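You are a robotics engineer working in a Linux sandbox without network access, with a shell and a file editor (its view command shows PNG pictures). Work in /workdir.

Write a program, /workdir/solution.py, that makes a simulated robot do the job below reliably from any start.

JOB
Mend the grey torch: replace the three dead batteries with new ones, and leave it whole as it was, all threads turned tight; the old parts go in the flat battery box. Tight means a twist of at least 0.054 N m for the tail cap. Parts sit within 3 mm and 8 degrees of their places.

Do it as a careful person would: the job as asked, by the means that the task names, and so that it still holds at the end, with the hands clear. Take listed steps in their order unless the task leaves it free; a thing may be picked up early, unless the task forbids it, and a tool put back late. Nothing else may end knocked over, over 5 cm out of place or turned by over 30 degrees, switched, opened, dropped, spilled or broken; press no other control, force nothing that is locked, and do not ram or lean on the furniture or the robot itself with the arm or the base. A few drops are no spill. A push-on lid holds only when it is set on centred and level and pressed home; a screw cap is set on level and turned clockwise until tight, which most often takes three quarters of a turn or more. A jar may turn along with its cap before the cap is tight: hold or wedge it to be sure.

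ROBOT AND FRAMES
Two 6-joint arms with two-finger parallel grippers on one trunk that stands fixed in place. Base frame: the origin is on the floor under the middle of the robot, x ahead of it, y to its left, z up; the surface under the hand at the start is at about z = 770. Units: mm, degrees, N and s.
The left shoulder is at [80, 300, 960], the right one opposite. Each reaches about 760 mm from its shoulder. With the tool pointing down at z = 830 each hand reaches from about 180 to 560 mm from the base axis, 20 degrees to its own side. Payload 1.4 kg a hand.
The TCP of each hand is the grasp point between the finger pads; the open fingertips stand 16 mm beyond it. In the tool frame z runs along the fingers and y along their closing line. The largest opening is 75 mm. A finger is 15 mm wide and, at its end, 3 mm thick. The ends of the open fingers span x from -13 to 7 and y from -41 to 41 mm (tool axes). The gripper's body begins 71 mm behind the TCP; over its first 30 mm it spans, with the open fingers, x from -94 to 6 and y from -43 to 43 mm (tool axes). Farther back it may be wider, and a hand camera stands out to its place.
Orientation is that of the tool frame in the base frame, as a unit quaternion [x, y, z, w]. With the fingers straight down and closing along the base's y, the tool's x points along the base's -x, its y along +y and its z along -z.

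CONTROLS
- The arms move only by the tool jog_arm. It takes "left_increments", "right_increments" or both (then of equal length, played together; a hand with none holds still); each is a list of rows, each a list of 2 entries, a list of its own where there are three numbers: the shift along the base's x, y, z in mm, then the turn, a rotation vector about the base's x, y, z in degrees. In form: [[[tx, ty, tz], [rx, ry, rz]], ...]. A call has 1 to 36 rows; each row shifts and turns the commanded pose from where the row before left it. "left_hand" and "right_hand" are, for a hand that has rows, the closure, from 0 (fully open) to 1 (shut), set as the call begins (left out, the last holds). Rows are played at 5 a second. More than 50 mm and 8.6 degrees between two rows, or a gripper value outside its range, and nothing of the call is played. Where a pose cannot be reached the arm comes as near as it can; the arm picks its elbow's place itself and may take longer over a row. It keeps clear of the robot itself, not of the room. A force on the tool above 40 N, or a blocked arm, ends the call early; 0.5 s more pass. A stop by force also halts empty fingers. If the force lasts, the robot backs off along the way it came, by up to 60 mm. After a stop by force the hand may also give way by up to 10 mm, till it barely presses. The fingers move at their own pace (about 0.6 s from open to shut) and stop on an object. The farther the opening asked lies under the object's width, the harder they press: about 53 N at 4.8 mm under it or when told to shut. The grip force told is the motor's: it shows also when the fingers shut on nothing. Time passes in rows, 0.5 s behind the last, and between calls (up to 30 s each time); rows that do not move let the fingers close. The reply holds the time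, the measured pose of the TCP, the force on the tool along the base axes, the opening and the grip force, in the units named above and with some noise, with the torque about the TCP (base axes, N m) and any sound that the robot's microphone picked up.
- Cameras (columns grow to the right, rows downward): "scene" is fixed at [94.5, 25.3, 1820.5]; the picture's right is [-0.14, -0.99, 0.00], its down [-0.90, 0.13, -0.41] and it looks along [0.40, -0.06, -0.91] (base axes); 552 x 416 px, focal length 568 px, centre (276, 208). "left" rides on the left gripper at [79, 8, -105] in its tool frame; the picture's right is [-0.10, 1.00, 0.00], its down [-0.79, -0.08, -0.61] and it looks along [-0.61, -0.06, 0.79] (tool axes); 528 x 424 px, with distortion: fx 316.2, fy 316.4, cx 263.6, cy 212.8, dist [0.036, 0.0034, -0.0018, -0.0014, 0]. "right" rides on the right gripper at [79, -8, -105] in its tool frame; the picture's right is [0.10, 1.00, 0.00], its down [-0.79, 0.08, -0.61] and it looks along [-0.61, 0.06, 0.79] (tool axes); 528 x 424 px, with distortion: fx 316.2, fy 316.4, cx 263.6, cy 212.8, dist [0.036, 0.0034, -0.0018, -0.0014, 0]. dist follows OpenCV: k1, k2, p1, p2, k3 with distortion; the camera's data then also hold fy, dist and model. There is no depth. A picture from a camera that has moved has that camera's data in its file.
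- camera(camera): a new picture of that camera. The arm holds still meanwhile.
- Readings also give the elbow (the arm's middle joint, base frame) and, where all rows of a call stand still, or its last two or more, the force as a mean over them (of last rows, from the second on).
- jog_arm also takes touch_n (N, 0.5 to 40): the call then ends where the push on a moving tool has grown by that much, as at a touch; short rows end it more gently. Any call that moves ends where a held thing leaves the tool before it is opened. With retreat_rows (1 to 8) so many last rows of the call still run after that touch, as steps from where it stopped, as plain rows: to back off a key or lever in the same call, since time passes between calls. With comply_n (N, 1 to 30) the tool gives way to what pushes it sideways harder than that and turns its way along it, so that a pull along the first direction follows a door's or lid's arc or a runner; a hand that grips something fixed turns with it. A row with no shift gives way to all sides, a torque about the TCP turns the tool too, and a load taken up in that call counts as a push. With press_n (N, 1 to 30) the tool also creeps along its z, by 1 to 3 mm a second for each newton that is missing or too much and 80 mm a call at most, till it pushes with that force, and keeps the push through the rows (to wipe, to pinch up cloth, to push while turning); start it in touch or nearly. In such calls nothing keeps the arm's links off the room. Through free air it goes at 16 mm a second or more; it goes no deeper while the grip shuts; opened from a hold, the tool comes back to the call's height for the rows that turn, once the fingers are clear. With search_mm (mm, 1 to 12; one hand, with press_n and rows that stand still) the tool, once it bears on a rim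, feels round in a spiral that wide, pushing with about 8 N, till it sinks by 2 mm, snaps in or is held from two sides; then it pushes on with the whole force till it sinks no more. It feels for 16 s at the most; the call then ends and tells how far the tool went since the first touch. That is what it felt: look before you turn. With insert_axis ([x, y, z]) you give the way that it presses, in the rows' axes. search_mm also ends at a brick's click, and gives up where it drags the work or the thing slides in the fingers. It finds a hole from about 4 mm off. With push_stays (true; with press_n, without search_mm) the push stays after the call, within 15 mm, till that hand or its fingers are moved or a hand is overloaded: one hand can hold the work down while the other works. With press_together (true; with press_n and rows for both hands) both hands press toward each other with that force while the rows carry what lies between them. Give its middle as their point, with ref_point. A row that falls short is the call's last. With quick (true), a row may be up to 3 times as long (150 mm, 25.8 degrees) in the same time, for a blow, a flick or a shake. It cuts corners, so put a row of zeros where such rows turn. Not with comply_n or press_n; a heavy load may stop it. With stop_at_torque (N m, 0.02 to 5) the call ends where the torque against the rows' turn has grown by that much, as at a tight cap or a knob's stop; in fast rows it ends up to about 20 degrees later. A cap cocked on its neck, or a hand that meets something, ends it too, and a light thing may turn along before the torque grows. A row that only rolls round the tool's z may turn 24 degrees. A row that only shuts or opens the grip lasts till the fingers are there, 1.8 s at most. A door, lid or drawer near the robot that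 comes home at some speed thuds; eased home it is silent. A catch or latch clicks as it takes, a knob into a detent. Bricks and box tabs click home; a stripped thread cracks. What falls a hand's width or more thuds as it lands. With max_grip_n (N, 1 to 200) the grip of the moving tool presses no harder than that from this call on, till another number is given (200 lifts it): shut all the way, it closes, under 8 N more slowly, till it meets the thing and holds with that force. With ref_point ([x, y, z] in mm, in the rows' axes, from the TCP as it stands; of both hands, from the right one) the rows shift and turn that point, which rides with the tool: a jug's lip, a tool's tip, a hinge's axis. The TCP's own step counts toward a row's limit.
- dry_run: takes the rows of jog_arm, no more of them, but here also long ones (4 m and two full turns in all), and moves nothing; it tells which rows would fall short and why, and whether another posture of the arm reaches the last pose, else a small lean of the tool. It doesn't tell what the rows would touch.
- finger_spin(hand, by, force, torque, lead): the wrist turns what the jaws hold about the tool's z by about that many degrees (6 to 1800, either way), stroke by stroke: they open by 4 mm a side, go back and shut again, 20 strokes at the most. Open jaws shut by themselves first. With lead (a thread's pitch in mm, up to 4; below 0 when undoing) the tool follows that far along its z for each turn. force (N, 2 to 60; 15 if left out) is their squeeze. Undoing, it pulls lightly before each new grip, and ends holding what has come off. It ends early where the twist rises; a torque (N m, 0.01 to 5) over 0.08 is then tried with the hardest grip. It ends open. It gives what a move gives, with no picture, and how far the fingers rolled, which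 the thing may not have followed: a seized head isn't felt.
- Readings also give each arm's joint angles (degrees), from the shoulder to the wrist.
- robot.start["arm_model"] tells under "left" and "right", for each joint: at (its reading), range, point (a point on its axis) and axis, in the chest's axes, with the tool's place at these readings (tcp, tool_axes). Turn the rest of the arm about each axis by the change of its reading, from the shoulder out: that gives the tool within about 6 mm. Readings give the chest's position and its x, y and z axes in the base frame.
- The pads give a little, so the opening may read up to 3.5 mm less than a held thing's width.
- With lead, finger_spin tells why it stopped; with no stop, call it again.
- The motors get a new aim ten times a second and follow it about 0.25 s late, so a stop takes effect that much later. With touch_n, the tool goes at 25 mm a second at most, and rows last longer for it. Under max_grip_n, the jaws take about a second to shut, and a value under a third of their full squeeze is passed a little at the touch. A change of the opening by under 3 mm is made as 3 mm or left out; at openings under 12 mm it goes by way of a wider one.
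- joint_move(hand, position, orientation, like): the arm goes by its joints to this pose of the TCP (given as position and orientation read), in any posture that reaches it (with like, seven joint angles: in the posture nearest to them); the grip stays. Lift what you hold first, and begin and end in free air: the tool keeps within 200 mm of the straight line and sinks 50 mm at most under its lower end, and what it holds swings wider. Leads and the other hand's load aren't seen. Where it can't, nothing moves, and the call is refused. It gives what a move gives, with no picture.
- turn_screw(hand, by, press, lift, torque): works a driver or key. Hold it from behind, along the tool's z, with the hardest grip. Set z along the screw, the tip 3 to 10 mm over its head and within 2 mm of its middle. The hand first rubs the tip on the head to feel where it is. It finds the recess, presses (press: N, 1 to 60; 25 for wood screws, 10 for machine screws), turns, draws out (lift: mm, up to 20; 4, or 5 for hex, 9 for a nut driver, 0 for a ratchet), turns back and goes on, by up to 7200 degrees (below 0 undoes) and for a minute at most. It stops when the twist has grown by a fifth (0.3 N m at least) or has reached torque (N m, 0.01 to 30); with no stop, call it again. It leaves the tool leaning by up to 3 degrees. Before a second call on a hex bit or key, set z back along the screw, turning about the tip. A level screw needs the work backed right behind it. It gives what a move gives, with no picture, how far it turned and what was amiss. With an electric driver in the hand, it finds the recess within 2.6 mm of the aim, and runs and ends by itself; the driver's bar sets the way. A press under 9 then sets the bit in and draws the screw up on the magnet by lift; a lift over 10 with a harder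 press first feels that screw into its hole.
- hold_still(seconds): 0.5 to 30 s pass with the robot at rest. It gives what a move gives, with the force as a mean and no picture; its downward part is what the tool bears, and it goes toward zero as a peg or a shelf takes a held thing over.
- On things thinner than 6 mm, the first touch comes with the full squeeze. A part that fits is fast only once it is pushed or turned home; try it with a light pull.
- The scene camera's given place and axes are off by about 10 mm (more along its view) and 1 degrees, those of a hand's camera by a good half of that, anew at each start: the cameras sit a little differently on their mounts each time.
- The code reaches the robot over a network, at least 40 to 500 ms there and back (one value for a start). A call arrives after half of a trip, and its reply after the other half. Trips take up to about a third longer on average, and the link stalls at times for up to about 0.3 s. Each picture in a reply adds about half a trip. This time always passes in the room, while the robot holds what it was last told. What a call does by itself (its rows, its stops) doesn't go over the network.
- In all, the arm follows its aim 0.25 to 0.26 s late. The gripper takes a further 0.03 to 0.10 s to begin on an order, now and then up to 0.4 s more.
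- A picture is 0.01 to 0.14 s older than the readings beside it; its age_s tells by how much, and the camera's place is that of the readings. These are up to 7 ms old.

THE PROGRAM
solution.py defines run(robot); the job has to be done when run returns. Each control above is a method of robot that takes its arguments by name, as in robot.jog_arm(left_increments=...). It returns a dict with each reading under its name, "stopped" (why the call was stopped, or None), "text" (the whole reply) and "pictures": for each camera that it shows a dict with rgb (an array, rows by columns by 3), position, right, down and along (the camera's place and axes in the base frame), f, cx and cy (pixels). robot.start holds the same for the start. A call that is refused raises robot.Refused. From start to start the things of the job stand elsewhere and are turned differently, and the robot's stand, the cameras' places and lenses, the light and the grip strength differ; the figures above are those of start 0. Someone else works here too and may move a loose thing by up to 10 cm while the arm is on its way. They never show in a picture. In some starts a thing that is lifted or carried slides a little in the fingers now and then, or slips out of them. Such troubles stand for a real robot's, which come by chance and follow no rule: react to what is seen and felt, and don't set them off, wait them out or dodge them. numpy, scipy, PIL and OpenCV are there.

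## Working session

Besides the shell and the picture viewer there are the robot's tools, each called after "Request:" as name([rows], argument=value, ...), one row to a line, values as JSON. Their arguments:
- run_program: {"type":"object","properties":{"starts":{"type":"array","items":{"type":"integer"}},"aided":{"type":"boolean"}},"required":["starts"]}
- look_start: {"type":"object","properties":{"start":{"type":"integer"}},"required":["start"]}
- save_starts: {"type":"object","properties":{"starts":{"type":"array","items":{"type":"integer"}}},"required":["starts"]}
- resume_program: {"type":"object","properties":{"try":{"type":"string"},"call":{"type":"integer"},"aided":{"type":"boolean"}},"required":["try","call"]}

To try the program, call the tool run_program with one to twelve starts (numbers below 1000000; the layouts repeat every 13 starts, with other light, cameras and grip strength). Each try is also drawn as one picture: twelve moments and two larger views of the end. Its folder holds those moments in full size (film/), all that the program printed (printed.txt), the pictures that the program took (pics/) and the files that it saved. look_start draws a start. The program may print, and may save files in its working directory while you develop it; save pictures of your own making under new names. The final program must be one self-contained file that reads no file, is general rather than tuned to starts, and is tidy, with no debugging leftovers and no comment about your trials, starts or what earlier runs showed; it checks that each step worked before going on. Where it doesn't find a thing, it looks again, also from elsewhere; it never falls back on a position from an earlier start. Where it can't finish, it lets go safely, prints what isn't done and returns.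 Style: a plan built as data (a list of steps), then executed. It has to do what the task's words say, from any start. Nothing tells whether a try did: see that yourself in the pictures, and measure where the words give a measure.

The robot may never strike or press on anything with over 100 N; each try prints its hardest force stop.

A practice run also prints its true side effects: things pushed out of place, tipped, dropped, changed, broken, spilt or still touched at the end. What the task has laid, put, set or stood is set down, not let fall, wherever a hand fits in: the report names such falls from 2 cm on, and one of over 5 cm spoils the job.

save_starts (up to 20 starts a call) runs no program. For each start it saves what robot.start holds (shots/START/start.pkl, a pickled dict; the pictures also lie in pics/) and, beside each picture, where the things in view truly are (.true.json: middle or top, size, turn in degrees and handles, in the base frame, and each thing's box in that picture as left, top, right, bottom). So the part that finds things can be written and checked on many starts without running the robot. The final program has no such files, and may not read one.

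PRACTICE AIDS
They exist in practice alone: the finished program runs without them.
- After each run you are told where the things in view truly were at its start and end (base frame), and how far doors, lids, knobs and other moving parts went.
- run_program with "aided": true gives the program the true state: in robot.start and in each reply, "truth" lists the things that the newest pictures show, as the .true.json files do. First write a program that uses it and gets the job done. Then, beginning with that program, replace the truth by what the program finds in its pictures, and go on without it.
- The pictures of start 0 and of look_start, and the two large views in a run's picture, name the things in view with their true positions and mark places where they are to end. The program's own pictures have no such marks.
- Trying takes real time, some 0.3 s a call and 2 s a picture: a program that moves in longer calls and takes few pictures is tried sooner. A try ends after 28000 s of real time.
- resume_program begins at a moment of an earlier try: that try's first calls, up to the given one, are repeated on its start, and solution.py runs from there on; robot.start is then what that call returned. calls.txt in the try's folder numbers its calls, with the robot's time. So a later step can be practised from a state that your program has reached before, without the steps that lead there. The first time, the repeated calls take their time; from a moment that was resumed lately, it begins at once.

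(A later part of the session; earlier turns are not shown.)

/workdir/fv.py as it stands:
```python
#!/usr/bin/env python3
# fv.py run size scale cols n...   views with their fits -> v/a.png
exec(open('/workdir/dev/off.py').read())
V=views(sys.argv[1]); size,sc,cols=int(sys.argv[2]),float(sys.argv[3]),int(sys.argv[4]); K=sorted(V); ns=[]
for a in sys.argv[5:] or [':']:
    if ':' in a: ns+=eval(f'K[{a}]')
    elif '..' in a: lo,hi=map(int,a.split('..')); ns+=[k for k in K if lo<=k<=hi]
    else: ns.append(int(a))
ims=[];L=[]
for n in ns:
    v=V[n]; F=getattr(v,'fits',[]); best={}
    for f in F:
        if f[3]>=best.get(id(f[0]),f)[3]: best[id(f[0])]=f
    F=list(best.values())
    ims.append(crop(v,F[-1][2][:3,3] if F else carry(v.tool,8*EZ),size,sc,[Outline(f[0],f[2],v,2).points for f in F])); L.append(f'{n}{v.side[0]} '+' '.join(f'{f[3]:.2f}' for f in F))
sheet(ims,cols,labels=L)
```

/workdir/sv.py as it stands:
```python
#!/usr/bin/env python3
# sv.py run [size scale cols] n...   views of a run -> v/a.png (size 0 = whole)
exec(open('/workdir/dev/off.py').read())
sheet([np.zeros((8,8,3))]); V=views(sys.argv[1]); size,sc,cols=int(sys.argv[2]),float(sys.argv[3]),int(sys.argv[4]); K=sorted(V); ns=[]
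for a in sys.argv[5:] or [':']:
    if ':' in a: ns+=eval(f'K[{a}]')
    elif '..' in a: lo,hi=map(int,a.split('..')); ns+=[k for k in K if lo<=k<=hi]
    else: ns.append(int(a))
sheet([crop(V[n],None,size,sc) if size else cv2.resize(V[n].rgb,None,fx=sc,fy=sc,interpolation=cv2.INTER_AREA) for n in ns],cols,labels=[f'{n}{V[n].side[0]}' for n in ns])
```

```bash
cd /workdir; awk '/mark 608/,/FAILED/' runs/049_start63/log.txt | cut -c1-170 | grep -v "choose look\|choose make" | head -110
```

```text
== mark 608 t=1020 put in new cell 2 08:25 342 MB
  measure 609 r carrier [-0.1 -0.1  0.1 -0.   0.1 -0.1] 0.64 turn 0+-6 err 4
  askew [122.1]
  choose hand over the carrier [327.94  53.47 889.35   1.92  30.92  53.36 -65.52   0.62] 1.92
  measure 614 r carrier [ 2.   0.4 -3.  -0.2  0.6  0.4] 0.31 turn 0+-5 err -1
  measure 617 l carrier [ 1.8  0.6  3.7  0.1 -1.2 -0.1] 0.75 turn 0+-4 err 0
  measure 620 l carrier [-0.4 -0.2 -0.  -0.   0.2  0. ] 0.78 turn 0+-3 err 0
  measure 622 l carrier [-0.3  0.1 -0.4 -0.4  0.1  0.7] 0.88 turn 0+-3 err -1
  grip 625 carrier 19.8
  choose hand over the carrier [ 404.94   47.5   971.49   20.99   68.21 -100.     81.12    0.41] 22.52
  measure 633 l carrier [-4.3 -1.   0.3  1.2 -0.2  2.3] 0.38 turn 2+-12 err -3
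  measure 636 r carrier [ 2.3  0.6 -4.1 -1.3  0.7 -2.3] 0.51 turn -2+-6 err -1
  measure 638 r carrier [ 0.4  0.3  1.4  0.8 -0.4 -0.2] 0.52 turn 0+-5 err -2
  measure 640 r carrier [-0.6  0.3 -0.8 -0.3 -0.6 -2.5] 0.57 turn -2+-6 err 0
  grip 643 carrier 52.5
  measure 647 r carrier [-0.6  0.3 -0.8  1.7  0.7  4.7] 0.49 turn 5+-8 err -4
  askew [65.58]
  choose hand over the carrier [433.08 -43.97 923.79  14.64  13.27  76.93 -93.16   1.  ] 3.96
  measure 649 r carrier [ 0.7 -0.1 -0.  -7.  -2.1 -1.8] 0.49 turn -8+-10 err 6
  measure 652 l carrier [ 2.   1.4 -0.7  2.4  1.5 -0.5] 0.89 turn 2+-4 err 2
  measure 654 l carrier [-0.7 -0.5 -0.1 -0.3 -0.1  1.4] 0.92 turn 0+-3 err 2
  measure 656 l carrier [-0.1  0.1  0.   0.1  0.3 -0.5] 0.88 turn 0+-4 err 1
  grip 661 carrier 20.4
  choose hand over the carrier [ 314.58   30.89  968.94 -169.42    3.92   80.52  -51.63    0.42] 3.23
  measure 669 l carrier [-0.5  0.4 -3.6 26.9  5.3 -1.4] 0.38 turn -28+-20 err 38
  measure 672 r carrier [  3.3   0.    3.3 -36.6  -7.5   3. ] 0.49 turn 38+-12 err -1
  measure 675 r carrier [0.2 0.1 0.  2.6 0.1 1.5] 0.44 turn -2+-9 err 1
  measure 677 r carrier [-0.8 -0.1  0.  -5.  -0.9 -1.4] 0.51 turn 5+-8 err -3
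  grip 682 carrier 53.1
  measure 686 r carrier [  0.5   0.4  -0.6 -11.9  -3.9   0.9] 0.67 turn 12+-9 err -15
  askew [27.86]
  choose hand over the carrier [379.31  86.81 864.33  30.61  14.    53.06 -42.31   0.76] 2.03
  measure 691 r carrier [  0.1  -0.5  -0.2 -10.4  -6.1  -3.3] 0.9 turn -12+-8 err -3
  measure 694 l carrier [ 1.3 -0.8  1.6 -5.1 -1.2 -0.6] 1.0 turn -5+-4 err 2
  measure 697 l carrier [ 0.4 -0.2  0.5  2.2  1.   0.7] 0.92 turn 2+-3 err -1
  measure 699 l carrier [-0.1 -0.3  0.  -0.   0.2 -0.4] 0.79 turn 0+-4 err -2
  grip 701 carrier 20.7
  choose hand over the carrier [345.73  60.09 860.21  23.81  -7.57 -49.6   57.59   0.03] 1.07
  measure 708 l carrier [  0.5  -3.6   3.9 -20.7  -9.1   1.1] 0.24 turn -22+-14 err 34
  measure 711 r carrier [-1.8  3.1 -3.9 33.3 16.3 -6. ] 0.53 turn 38+-8 err 0
  measure 714 r carrier [-0.2 -0.5 -0.1 -3.8 -3.2  1.8] 0.53 turn -5+-6 err 4
  measure 716 r carrier [ 0.6 -0.6 -0.1  0.3 -0.6  0.7] 0.55 turn 0+-5 err 6
  grip 721 carrier 52.5
  measure 725 r carrier [-0.8  0.2  0.3  2.4  0.8 -0.3] 0.78 turn 2+-7 err 0
  askew [14.24]
  choose pull a cell [318.05  58.02 886.82  28.97  -0.39  66.17  49.19   1.  ] 1.31
  measure 732 r carrier [ 0.1  0.   0.2  0.  -0.1 -0.1] 0.77 turn 0+-8 err 0
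  measure 735 l carrier [-0.4  0.2 -0.9  1.9  1.8  0.7] 0.58 turn 2+-6 err -1
  measure 739 l carrier [-0.1 -0.5 -0.1  4.9  1.5 -0.1] 0.6 turn 5+-6 err -6
  ring [-0.   0.9]
  grip 752 dead cell 9.0
  pull 754 7 3.1 9.0
  pull 755 10 49.1 9.0
  measure 758 l dead cell [-0.8 -0.6  0.  -1.1  1.9 -1.7] 0.99
== mark 758 t=1278 pull out dead cell 3 08:36 342 MB
  choose set down the dead cell [284.37 103.75  -6.76 154.79   0.06   0.72] 0.88
  measure 761 l dead cell [ 0.2 -0.1  0.   0.1  0.3  0. ] 1.15
  unsettled 771 [ 0.18  0.47 -0.98 -0.2   0.62  0.1 ]
  measure 776 l dead cell [ 0.8  2.2 -0.5  0.2  0.4  0.4] 1.04
== mark 776 t=1306 lay dead cell 3 aside 08:37 342 MB
  choose pick up the new cell [45.13  0.5 ] 3.13
  measure 779 l new cell [-0.5 -2.  -1.7  0.   0.   0. ] 0.37
  measure 783 l new cell [-1.1  1.3  0.4 -0.   0.  -0. ] 0.59
  measure 785 l new cell [ 2.   1.7 -0.1 -0.   0.  -0. ] 1.08
  grip 788 new cell 9.6
  choose set down the new cell [298.71 253.8   -4.18 119.22  -0.58   0.49] 1.32
  measure 791 l new cell [ 0.1 -0.4  0.1  0.7  0.4 -0. ] 1.38
  unsettled 800 [-0.18 -0.45 -1.19  0.28  0.36 -0.56]
  measure 805 l new cell [ 0.2  0.8 -1.5  0.3  0.2 -0.7] 1.4
== mark 805 t=1352 fetch new cell 3 08:39 342 MB
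  measure 806 r carrier [ 0.7 -2.7 -0.1 -7.5 -0.4 -0.2] 0.6 turn -8+-7 err 1
  askew [14.24]
  choose pick up the new cell [-0.42  0.41] 0.81
  measure 809 l new cell [ 0.6 -1.5 -0.7  0.3  0.2  0.1] 1.37
  measure 813 l new cell [ 0.1  0.6 -0.6  0.2  0.1 -0. ] 1.35
  measure 816 l new cell [-0.1 -1.2 -0.   0.3  0.2 -0.5] 1.24
  grip 819 new cell 9.0
  measure 821 l new cell [-0.2  0.1 -0.  -0.2 -0.1  0.1] 1.05
  choose put in a cell [308.63  64.43 870.9   32.56  -9.3   69.17   3.35   0.45] 1.55
  measure 825 r carrier [ 0.1 -0.7 -1.1  0.  -0.1 -0.1] 0.44 turn 0+-5 err -2
  measure 827 l carrier [-1.9  0.8 -3.  -2.3 -0.9  0.8] 0.44 turn -2+-7 err 3
  measure 830 l carrier [ 3.2  1.9  3.1  2.4  0.9 -0.2] 0.73 turn 2+-5 err 4
  measure 835 l new cell [ 0.5  0.1  0.4  0.7 -0.8  0.7] 1.1
  measure 835 l carrier [-6.2 -7.8 -4.9 -0.4  0.5 -0.6] 0.43 turn 0+-6 err 2
  measure 835 r new cell [ 1.  -0.4 -1.1 -1.1  1.3 -1.4] 0.77
  measure 835 r carrier [ 4.8  5.3  3.9  0.3 -0.5 -0. ] 0.32 turn 0+-6 err 2
  both [ -7.2 -12.    3.5] [ -8.6 -18.5  12.6] [ -7.3 -13.1   6.9] [ -7.8 -17.2  10.3]
  ring [ 0.3  -0.01]
  unsettled 848 [-1.03 -0.1  -1.   -0.17  0.01  0.06]
  feel 852 0 4 [-6.6  2.3  4.6 -0.1 20.4 -0.4] 5.0 5.0
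  feel 855 3 5 [-6.4  1.2  4.6  0.1 20.5 -0.6] 8.0 8.0
  feel 857 5 5 [-5.4  0.8  4.5  0.2 20.4 -0.2] 11.0 8.0
  feel 859 7 5 [-4.  -0.7  4.9  0.1 20.4 -0.1] 10.0 9.0
  feel 862 4 7 [-3.5  1.5  2.  -0.2 14.9  0.1] 5.0 7.0
  feel 865 3 8 [-3.6  2.8  1.1  0.1  8.8 -0.2] 9.0 10.0
  feel 868 1 13 [-3.7  2.9  0.7 -0.2  5.2 -0.2] 13.0 14.0
  feel 871 0 17 [-4.7  2.6 -0.1 -0.1  3.2 -0.3] 18.0 19.0
  proud 874 [  3.6   0.4 -20.1   6.6   0.4  19.7] 0.79 [1.7, 1.2]
  ring [ 0.81 -0.01]
  pull 877 7 1.7 9.0
  pull 878 12 55.7 9.0
put in new cell 3: a new cell does not go into its slot
  TROUBLE 880 ['carry_out', 'put_in_cell', 'seat_cell']
  measure 885 r carrier [ 2.7  4.7  2.3 -0.1 -0.  -0.2] 0.43 turn 0+-9 err 4
  askew [14.24]
  measure 886 l new cell [ 0.4  1.9  0.6 -0.4  0.4 -0.6] 0.98
  choose put in a cell [323.96  76.67 871.18  26.74 -14.98  66.89  43.28   0.57] 1.22
  measure 892 r carrier [-0.  -0.5 -0.9  0.1 -0.1  0.2] 0.39 turn 0+-6 err -2
  measure 894 l carrier [ 1.1  0.5  0.3  2.1  1.2 -0.7] 0.5 turn 2+-5 err 1
  measure 897 l carrier [-0.3 -1.2  0.   0.1 -1.2 -1.5] 0.4 turn 0+-5 err -2
```

```bash
cd /workdir; awk '/TROUBLE 880/,/FAILED/' runs/049_start63/log.txt | grep "both\|proud\|feel .* 0 17\|feel .* 7 5\|pull \|choose\|ran" | cut -c1-150; ./sv.py 049_start63 170 2.2 4 849 850 853 860 863 866 869 872 874
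```

```text
  choose put in a cell [323.96  76.67 871.18  26.74 -14.98  66.89  43.28   0.57] 1.22
  choose make way [286.92 153.32 850.49 -10.19] 1.4
  both [ -6.2 -13.3   4.6] [ -4.9 -13.5   3.3] [ -6.  -14.8   2. ] [ -5.3 -14.    2.8]
  feel 924 7 5 [-1.4 -2.5  3.  -0.4 20.2  0.1] 11.0 8.0
  feel 936 0 17 [-1.5  1.9 -3.3 -0.7  2.2  0.6] 17.0 19.0
  proud 939 [  5.1   0.2 -19.6   6.6   0.2  20.4] 0.97 [1.5, 1.2]
  pull 942 7 22.3 9.0
  choose put in a cell [379.38  36.93 850.05  19.69 -10.66  63.79 -13.1    0.69] 1.02
  both [ -8.  -13.2   4.5] [-6.5 -8.2 -0.7] [ -6.4 -14.   -3.7] [ -8.1 -11.2  -3.5]
  feel 978 7 5 [-1.2 -3.7  1.6 -0.  20.2  0.4] 11.0 8.0
  feel 990 0 17 [-1.7  1.2 -5.6 -0.   2.8  0.4] 18.0 19.0
  proud 993 [  5.3  -0.  -19.9   7.1  -0.   20.1] 1.04 [1.2, 1.5]
  pull 996 7 25.8 9.0
  choose put in a cell [376.49  36.61 859.24  16.99 -17.39  62.36 -18.3    0.94] 1.07
  choose make way [368.95 126.12 850.    -1.81] 1.17
  both [ -9.  -13.    5.7] [-10.6 -15.2   8.7] [ -9.8 -15.2   4.5] [-10.  -15.    4.7]
  feel 1035 7 5 [-2.  -1.2 -0.6  0.4 20.4 -0.1] 14.0 8.0
  feel 1047 0 17 [-1.1  2.  -5.3 -0.2  3.1  0.6] 18.0 17.0
  proud 1050 [  4.4   0.3 -18.8   6.3   0.3  21.1] 0.96 [1.2, 1.6]
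  pull 1053 7 30.0 9.0
  choose put in a cell [279.38  45.72 881.56  27.16 -22.74  63.74  25.37   0.93] 1.45
  choose make way [380.58  97.4  850.    -8.78] 1.21
  both [ -8.2 -12.5   6. ] [ -7.8 -13.    6.4] [ -8.8 -18.3   4. ] [ -9.6 -15.3   4.1]
  feel 1092 7 5 [-2.3 -4.2  1.1 -0.1 20.1  0.2] 12.0 7.0
  feel 1104 0 17 [-3.2  1.4 -3.  -0.3  2.7  0.2] 15.0 17.0
  proud 1107 [  5.5  -0.1 -19.7   7.7  -0.1  20.2] 0.82 [1.2, 1.5]
  choose put in a cell [274.53  59.65 874.22  26.97 -24.27  65.09 142.94   0.02] 1.23
  both [ -7.6 -13.3   4. ] [ -9.1 -18.    7.7] [ -7.4 -19.4   3.4] [ -8.7 -17.    3.7]
  feel 1150 7 5 [-3.2 -1.8  1.9  0.2 20.2 -0.2] 11.0 8.0
  feel 1162 0 17 [-2.5  1.4 -0.8  0.1  2.2  0.1] 16.0 18.0
  proud 1165 [  5.5  -0.1 -19.2   8.7  -0.1  20.7] 0.72 [1.2, 1.6]
  choose put in a cell [376.22  51.06 871.91  19.03  -8.89  61.26  31.86   0.93] 1.26
  both [ -6.5 -15.1   5. ] [ -6.3 -16.6   5.9] [ -4.9 -18.5  -0.7] [ -6.2 -17.7   0.6]
  feel 1209 7 5 [-2.7 -2.4  4.9  0.1 20.1  0. ] 13.0 8.0
  feel 1221 0 17 [-3.5  4.  -1.3 -0.7  2.3  0.1] 18.0 18.0
  proud 1224 [  6.2  -0.5 -19.1   9.1  -0.4  20.8] 0.81 [1.2, 1.5]
  choose put in a cell [ 349.56   36.43  850.     19.6   -15.13   62.95 -106.09    0.26] 1.05
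  both [ -6.9 -14.6   6.9] [ -3.6 -11.2   3.1] [ -2.7 -15.9  -1. ] [ -4.6 -13.3   0.6]
  ran 1271 5 5 [ 18.7 -10.4   0.7]
  proud 1274 [  2.3  -0.1 -17.    2.   -0.1  23. ] 0.34 [1.2, -0.0]
```

View /workdir/v/a.png

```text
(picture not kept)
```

```bash
cd /workdir; ./sv.py 049_start63 150 2 5 925 928 931 934 937 939 979 982 985 988 991 993 1050 1107 1165 1224 1274 ; grep -h "proud" runs/049_start*/log.txt | awk '{print}' | cut -c1-90 | head -90
```

```text
  proud 420 [ -0.7   0.2 -19.7   0.8   0.2  20.3] 1.1 [1.2, 1.5]
  proud 435 [ -0.1   0.1 -19.6   0.2   0.1  20.4] 1.68 [1.2, 1.2]
  proud 616 [ -1.2  -0.  -17.7   0.   -0.   22.3] 0.72 [1.5, 1.2]
  proud 633 [ -0.3  -0.1 -17.8  -0.3  -0.1  22.2] 1.47 [1.2, 1.2]
  proud 929 [ -3.7   0.2 -18.1  -1.8   0.1  21.9] 0.29 [1.5, 1.2]
  proud 990 [  1.9   0.  -17.5   0.6   0.1  22.5] 0.54 [1.6, 1.2]
  proud 1005 [ -0.4   0.2 -17.6  -0.5   0.1  22.4] 0.98 [1.2, 1.2]
  proud 495 [ -0.2   0.1 -18.3   0.8   0.1  21.7] 1.06 [1.5, 1.2]
  proud 511 [ -0.5   0.4 -19.8  -0.2   0.4  20.2] 1.52 [1.2, 1.2]
  proud 700 [ -0.1  -0.1 -17.3  -0.1  -0.1  22.7] 1.36 [1.2, 1.2]
  proud 871 [  0.5   0.3 -17.5   3.3   0.3  22.4] 0.91 [1.7, 1.2]
  proud 884 [ -0.2   0.4 -17.1   0.    0.4  22.9] 1.46 [1.2, 1.2]
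  proud 399 [  0.4  -0.1 -17.7   0.7  -0.1  22.3] 1.0 [1.4, 1.2]
  proud 414 [  0.1   0.  -19.3   0.2   0.   20.7] 1.73 [1.2, 1.2]
  proud 614 [ -6.   -0.1 -19.8  -6.2  -0.1  20.2] 0.61 [1.2, -0.0]
  proud 624 [ -4.1   0.1 -19.3  -3.9   0.   20.7] 0.47 [1.2, -0.0]
  proud 634 [ -3.9  -0.  -19.4  -4.   -0.   20.6] 0.47 [1.2, -0.0]
  proud 411 [ -0.7  -0.1 -17.2  -0.6  -0.2  22.8] 0.52 [1.2, 1.5]
  proud 427 [ -0.3  -0.1 -17.1  -0.5  -0.2  22.8] 0.9 [1.2, 1.2]
  proud 592 [ -3.2  -0.1 -19.9   1.   -0.2  19.9] 0.81 [1.5, 1.2]
  proud 607 [ -0.4   0.  -18.8  -0.4   0.   21.2] 1.55 [1.2, 1.2]
  proud 787 [  1.   -0.1 -17.6   1.2  -0.1  22.4] 1.01 [1.2, 1.7]
  proud 803 [  0.9  -0.2 -17.2   0.1  -0.2  22.8] 1.56 [1.2, 1.3]
  proud 403 [ -0.5   0.  -18.    0.2  -0.   22. ] 1.18 [1.3]
  proud 416 [ -0.2   0.1 -18.1  -0.1   0.   21.9] 1.66 [1.3, 1.2]
  proud 618 [  0.9   0.1 -20.   -0.3   0.1  20. ] 0.77 [1.3, 1.6]
  proud 630 [ -0.2   0.  -20.3  -0.1   0.   19.7] 1.49 [1.3, 1.2]
  proud 795 [ -0.1   0.4 -19.6   1.1   0.3  20.4] 1.1 [1.5, 1.2]
  proud 809 [ -1.    0.4 -19.7  -1.4   0.4  20.3] 1.4 [1.2, 1.2]
  proud 407 [  0.5  -0.1 -17.7   0.   -0.1  22.3] 1.03 [1.5, 1.2]
  proud 422 [ -0.5  -0.2 -19.3  -0.1  -0.2  20.7] 1.55 [1.2, 1.2]
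  proud 597 [ -0.   -0.3 -20.   -0.   -0.3  20. ] 0.77 [1.4, 1.2]
  proud 613 [ -0.2  -0.3 -19.6  -0.3  -0.3  20.4] 1.42 [1.2, 1.2]
  proud 818 [  4.8  -0.2 -17.9   5.2  -0.3  22.1] 0.76 [1.2, 1.5]
  proud 830 [ -0.9  -0.1 -19.7  -0.1  -0.1  20.3] 0.87 [1.2, 1.3]
  proud 419 [ -0.1   0.3 -19.2   0.1   0.3  20.8] 1.17 [1.2, 1.4]
  proud 431 [ -0.1   0.2 -19.6   0.1   0.2  20.4] 1.63 [1.2, 1.2]
  proud 608 [ -2.4   0.2 -18.5   0.4   0.2  21.4] 0.76 [1.6, 1.2]
  proud 622 [ -0.3   0.1 -17.1  -0.3   0.1  22.9] 1.54 [1.2, 1.2]
  proud 788 [ -0.1  -0.  -20.4   0.2  -0.   19.6] 0.66 [1.5, 1.2]
  proud 803 [  0.5   0.  -19.2  -0.    0.   20.8] 1.38 [1.2, 1.2]
  proud 409 [  2.4  -0.1 -18.1   2.2  -0.1  21.9] 0.65 [1.2, 1.6]
  proud 423 [ -0.4  -0.1 -19.5   0.4  -0.1  20.5] 1.08 [1.2, 1.2]
  proud 592 [ -0.   -0.  -18.6   0.2   0.   21.4] 0.82 [1.5, 1.2]
  proud 608 [ -0.    0.  -18.7  -0.3   0.   21.3] 1.55 [1.2, 1.2]
  proud 874 [  3.6   0.4 -20.1   6.6   0.4  19.7] 0.79 [1.7, 1.2]
  proud 939 [  5.1   0.2 -19.6   6.6   0.2  20.4] 0.97 [1.5, 1.2]
  proud 993 [  5.3  -0.  -19.9   7.1  -0.   20.1] 1.04 [1.2, 1.5]
  proud 1050 [  4.4   0.3 -18.8   6.3   0.3  21.1] 0.96 [1.2, 1.6]
  proud 1107 [  5.5  -0.1 -19.7   7.7  -0.1  20.2] 0.82 [1.2, 1.5]
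  proud 1165 [  5.5  -0.1 -19.2   8.7  -0.1  20.7] 0.72 [1.2, 1.6]
  proud 1224 [  6.2  -0.5 -19.1   9.1  -0.4  20.8] 0.81 [1.2, 1.5]
  proud 1274 [  2.3  -0.1 -17.    2.   -0.1  23. ] 0.34 [1.2, -0.0]
  proud 434 [ -0.3   0.1 -20.1   1.1   0.   19.9] 1.28 [1.6, 1.2]
  proud 450 [ -0.7   0.3 -19.8  -0.2   0.2  20.2] 1.72 [1.2, 1.2]
  proud 646 [ -1.1  -0.1 -17.7   0.5  -0.   22.3] 0.48 [1.6, 1.2]
  proud 661 [ -0.2  -0.1 -18.4  -1.1  -0.1  21.5] 1.25 [1.2, 1.2]
  proud 896 [  0.2   0.  -21.3   0.8  -0.   18.7] 0.7 [1.2, 1.5]
  proud 912 [ -0.4  -0.  -19.2  -0.4  -0.   20.8] 1.5 [1.2, 1.2]
```

View /workdir/v/a.png

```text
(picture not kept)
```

```bash
cd /workdir; ./fv.py 049_start63 170 2.2 4 725 806 825 874 885 892 939 993; sed -n 1,140p src/45_shapes.py
```

```text
# ---------------------------------------------------------------- shapes in pictures

def to_fingers(points, narrow, wide):
    """About how far points of the tool frame lie from the fingers, at any opening between two."""
    x, y, z = np.moveaxis(points, -1, 0)
    outer = wide / 2 + np.maximum(6.3 - 0.175 * z, 3.5 - 0.41 * z)
    return np.max([z - TIP - 0.7, -71 - z, x - 6.5, -75 - x, 0.66 * (z - TIP) - 0.75 * (x + 7),
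                   narrow / 2 - np.abs(y), np.abs(y) - outer], 0)


def finger_gap(*hands):
    """The room between the fingers of two hands, each given by its pose and two openings."""
    gaps = []
    for (tool, *widths), (other, *others) in hands, hands[::-1]:
        balls = place_balls(inv(other) @ tool, np.vstack([finger_balls(each) for each in widths]))
        gaps.append((to_fingers(balls[..., :3], *others) - balls[..., 3]).min(-1))
    return np.minimum(*gaps)


def in_hand(points, width):
    """Which points of the tool frame lie within the fingers or the gripper's body."""
    in_body = (np.abs(points - [-44, 0, -85]) < [50, 45, 22]).all(-1)
    return in_body | (to_fingers(points, width, width) < 0)


def in_the_way(points, view, shape):
    """Which points lay within the hands at the time of a view, or in loads other than shape."""
    hidden = [in_hand(carry(inv(tool), points), width) for tool, width in view.hands]
    hidden += [other.holds(carry(inv(where), points)) for other, where in view.loads
               if other is not shape]
    return np.any(hidden, 0)


def pieces(points, outward, paint):
    """An edge cut into pieces of six points, each with its outward way and paint."""
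    outward = np.broadcast_to(outward, points.shape)
    return [(p, o.mean(0), paint) for p, o in zip(points.reshape(-1, 6, 3), outward.reshape(-1, 6, 3))]


class Tub:
    """The shape of an open box, with its origin in the middle of its top. What lies in it is
    given as pairs of a pose and a shape."""

    def __init__(self, size, contents):
        self.size, self.contents = size, contents

    def inset(self, points):
        """How far points lie within the inner faces of the walls."""
        return (self.size[:2] / 2 - 3 - np.abs(points[..., :2])).min(-1)

    def holds(self, points):
        inside = (np.abs(self.inset(points) + 1.2) < 0.6) & (points[..., 2] < -0.6)
        for where, shape in self.contents:
            inside |= shape.holds(carry(inv(where), points))
        return inside

    def edges(self, eye):
        result = []
        for side in range(0, 360, 90):
            ways = heading(side) + np.linspace(-0.75, 0.75, 48)[:, None] * heading(side + 90)
            for inset, depth, paint in (0, 0.5, "red"), (0, 0.5, None), (2.3, 0.5, None), (1, self.size[2], None):
                result += pieces(ways * (self.size / 2 - inset) - depth * EZ, heading(side), paint)
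        for where, shape in self.contents:
            result += [(carry(where, points), where[:3, :3] @ outward, paint)
                       for points, outward, paint in shape.edges(carry(inv(where), eye))]
        return result


class Shape:
    """A thing made of rods along its z axis: (x, y, radius, lower end, upper end, paint).
    Rings (radius, height, paint) are marks on it, and fins are given by their azimuth."""

    def __init__(self, *rods, rings=(), fins=()):
        self.rods, self.rings, self.fins = rods, rings, fins
        self.radius = max(rod[2] for rod in rods)
        self.low, self.high = min(rod[3] for rod in rods), max(rod[4] for rod in rods)
        inset = min(0.7 * self.radius, (self.high - self.low) / 2)
        self.balls = grid([0], [0], np.linspace(self.low + inset, self.high - inset, 4),
                          [self.radius])

    def holds(self, points):
        inside = np.zeros(points.shape[:-1], bool)
        for x, y, radius, low, high, _ in self.rods:
            inside |= ((norm(points[..., :2] - (x, y)) < radius - 0.2)
                       & (points[..., 2] > low + 0.1) & (points[..., 2] < high - 0.1))
        for fin in self.fins:
            local = points @ turn(EZ * fin) - FIN[0] / 2 * EX
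            inside |= (np.abs(local) < FIN / 2 - 0.05).all(-1)
        return inside

    def edges(self, eye):
        """Short pieces of the outline as seen from eye: points, outward ways and paint."""
        def along(low, high):
            return np.linspace(low + 0.5, high - 0.5, 6 * round((high - low) / 7))[:, None] * EZ

        result = []
        for x, y, radius, low, high, paint in self.rods:
            middle = np.array([x, y, 0])
            facing = azimuth(eye - middle)
            half = np.degrees(np.arccos(min(1, radius / norm((eye - middle)[:2]))))
            for way in heading(facing - half), heading(facing + half):
                result += pieces(middle + radius * way + along(low, high), way, paint)
            ways = heading(facing + (np.linspace(-60, 60, 18) if radius < 6 else np.r_[0:360:5]))
            for end, way in (low, -EZ), (high, EZ):
                result += pieces(middle + radius * ways + end * EZ, way, paint)
        for radius, height, paint in self.rings:
            ways = heading(np.r_[0:360:5 if radius > 6 else 10])
            result += pieces(radius * ways + height * EZ, ways, paint)
        for fin, side in itertools.product(self.fins, (-1, 1)):
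            way = side * heading(fin + 90)
            result += pieces(FIN[0] * heading(fin) + FIN[1] / 2 * way + along(-22, 22), way, None)
        return result


class Outline:
    """A shape's visible edges in one view, and how the picture looks across each of them."""

    def __init__(self, shape, where, view, reach):
        eye = carry(inv(where), view.camera[:3, 3])
        points, outward, paints = map(np.array, zip(*shape.edges(eye)))
        ends = points[:, [0, 2, 5], None]
        sight = ends + unit(eye - ends) * np.r_[0.6:25:0.6, 25:100:2][:, None]
        hidden = shape.holds(sight) | in_the_way(carry(where, sight), view, shape)
        pixels = view.project(carry(where, points))
        seen = ~hidden.any((1, 2)) & (sample(view.free, pixels) > 0).all(1)
        self.view, self.points, pixels = view, carry(where, points[seen]), pixels[seen]
        normals = unit(pixels[:, -1] - pixels[:, 0])[:, ::-1] * [1, -1]
        beyond = view.project(carry(where, points[seen, 2] + outward[seen])) - pixels[:, 2]
        self.normals = normals * np.where((beyond * normals).sum(1) < 0, -1, 1)[:, None]
        steps = np.arange(-4 * reach - 4, 4 * reach + 5) / 4
        across = pixels[:, :, None] + steps[:, None] * self.normals[:, None, None]
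        colours = sample(np.exp(view.tone - view.ground), across).mean(1)
        level = gaussian_filter1d(colours.mean(2), 20)[:, 4:-4, None]
        drop = (colours[:, :-8] - colours[:, 8:]) / level
        contrast = norm(drop) / 0.2 + (paints[seen] == "olive")[:, None] * np.clip(
            drop @ [-25, 25, 0], 0, 1)
        for paint, weights in PAINTS.items():
            contrast = np.where((paints[seen] == paint)[:, None], np.maximum(drop @ weights, 0),
                                contrast)
        ridge = -gaussian_filter1d(drop.sum(2), 2, order=1) * 20
```

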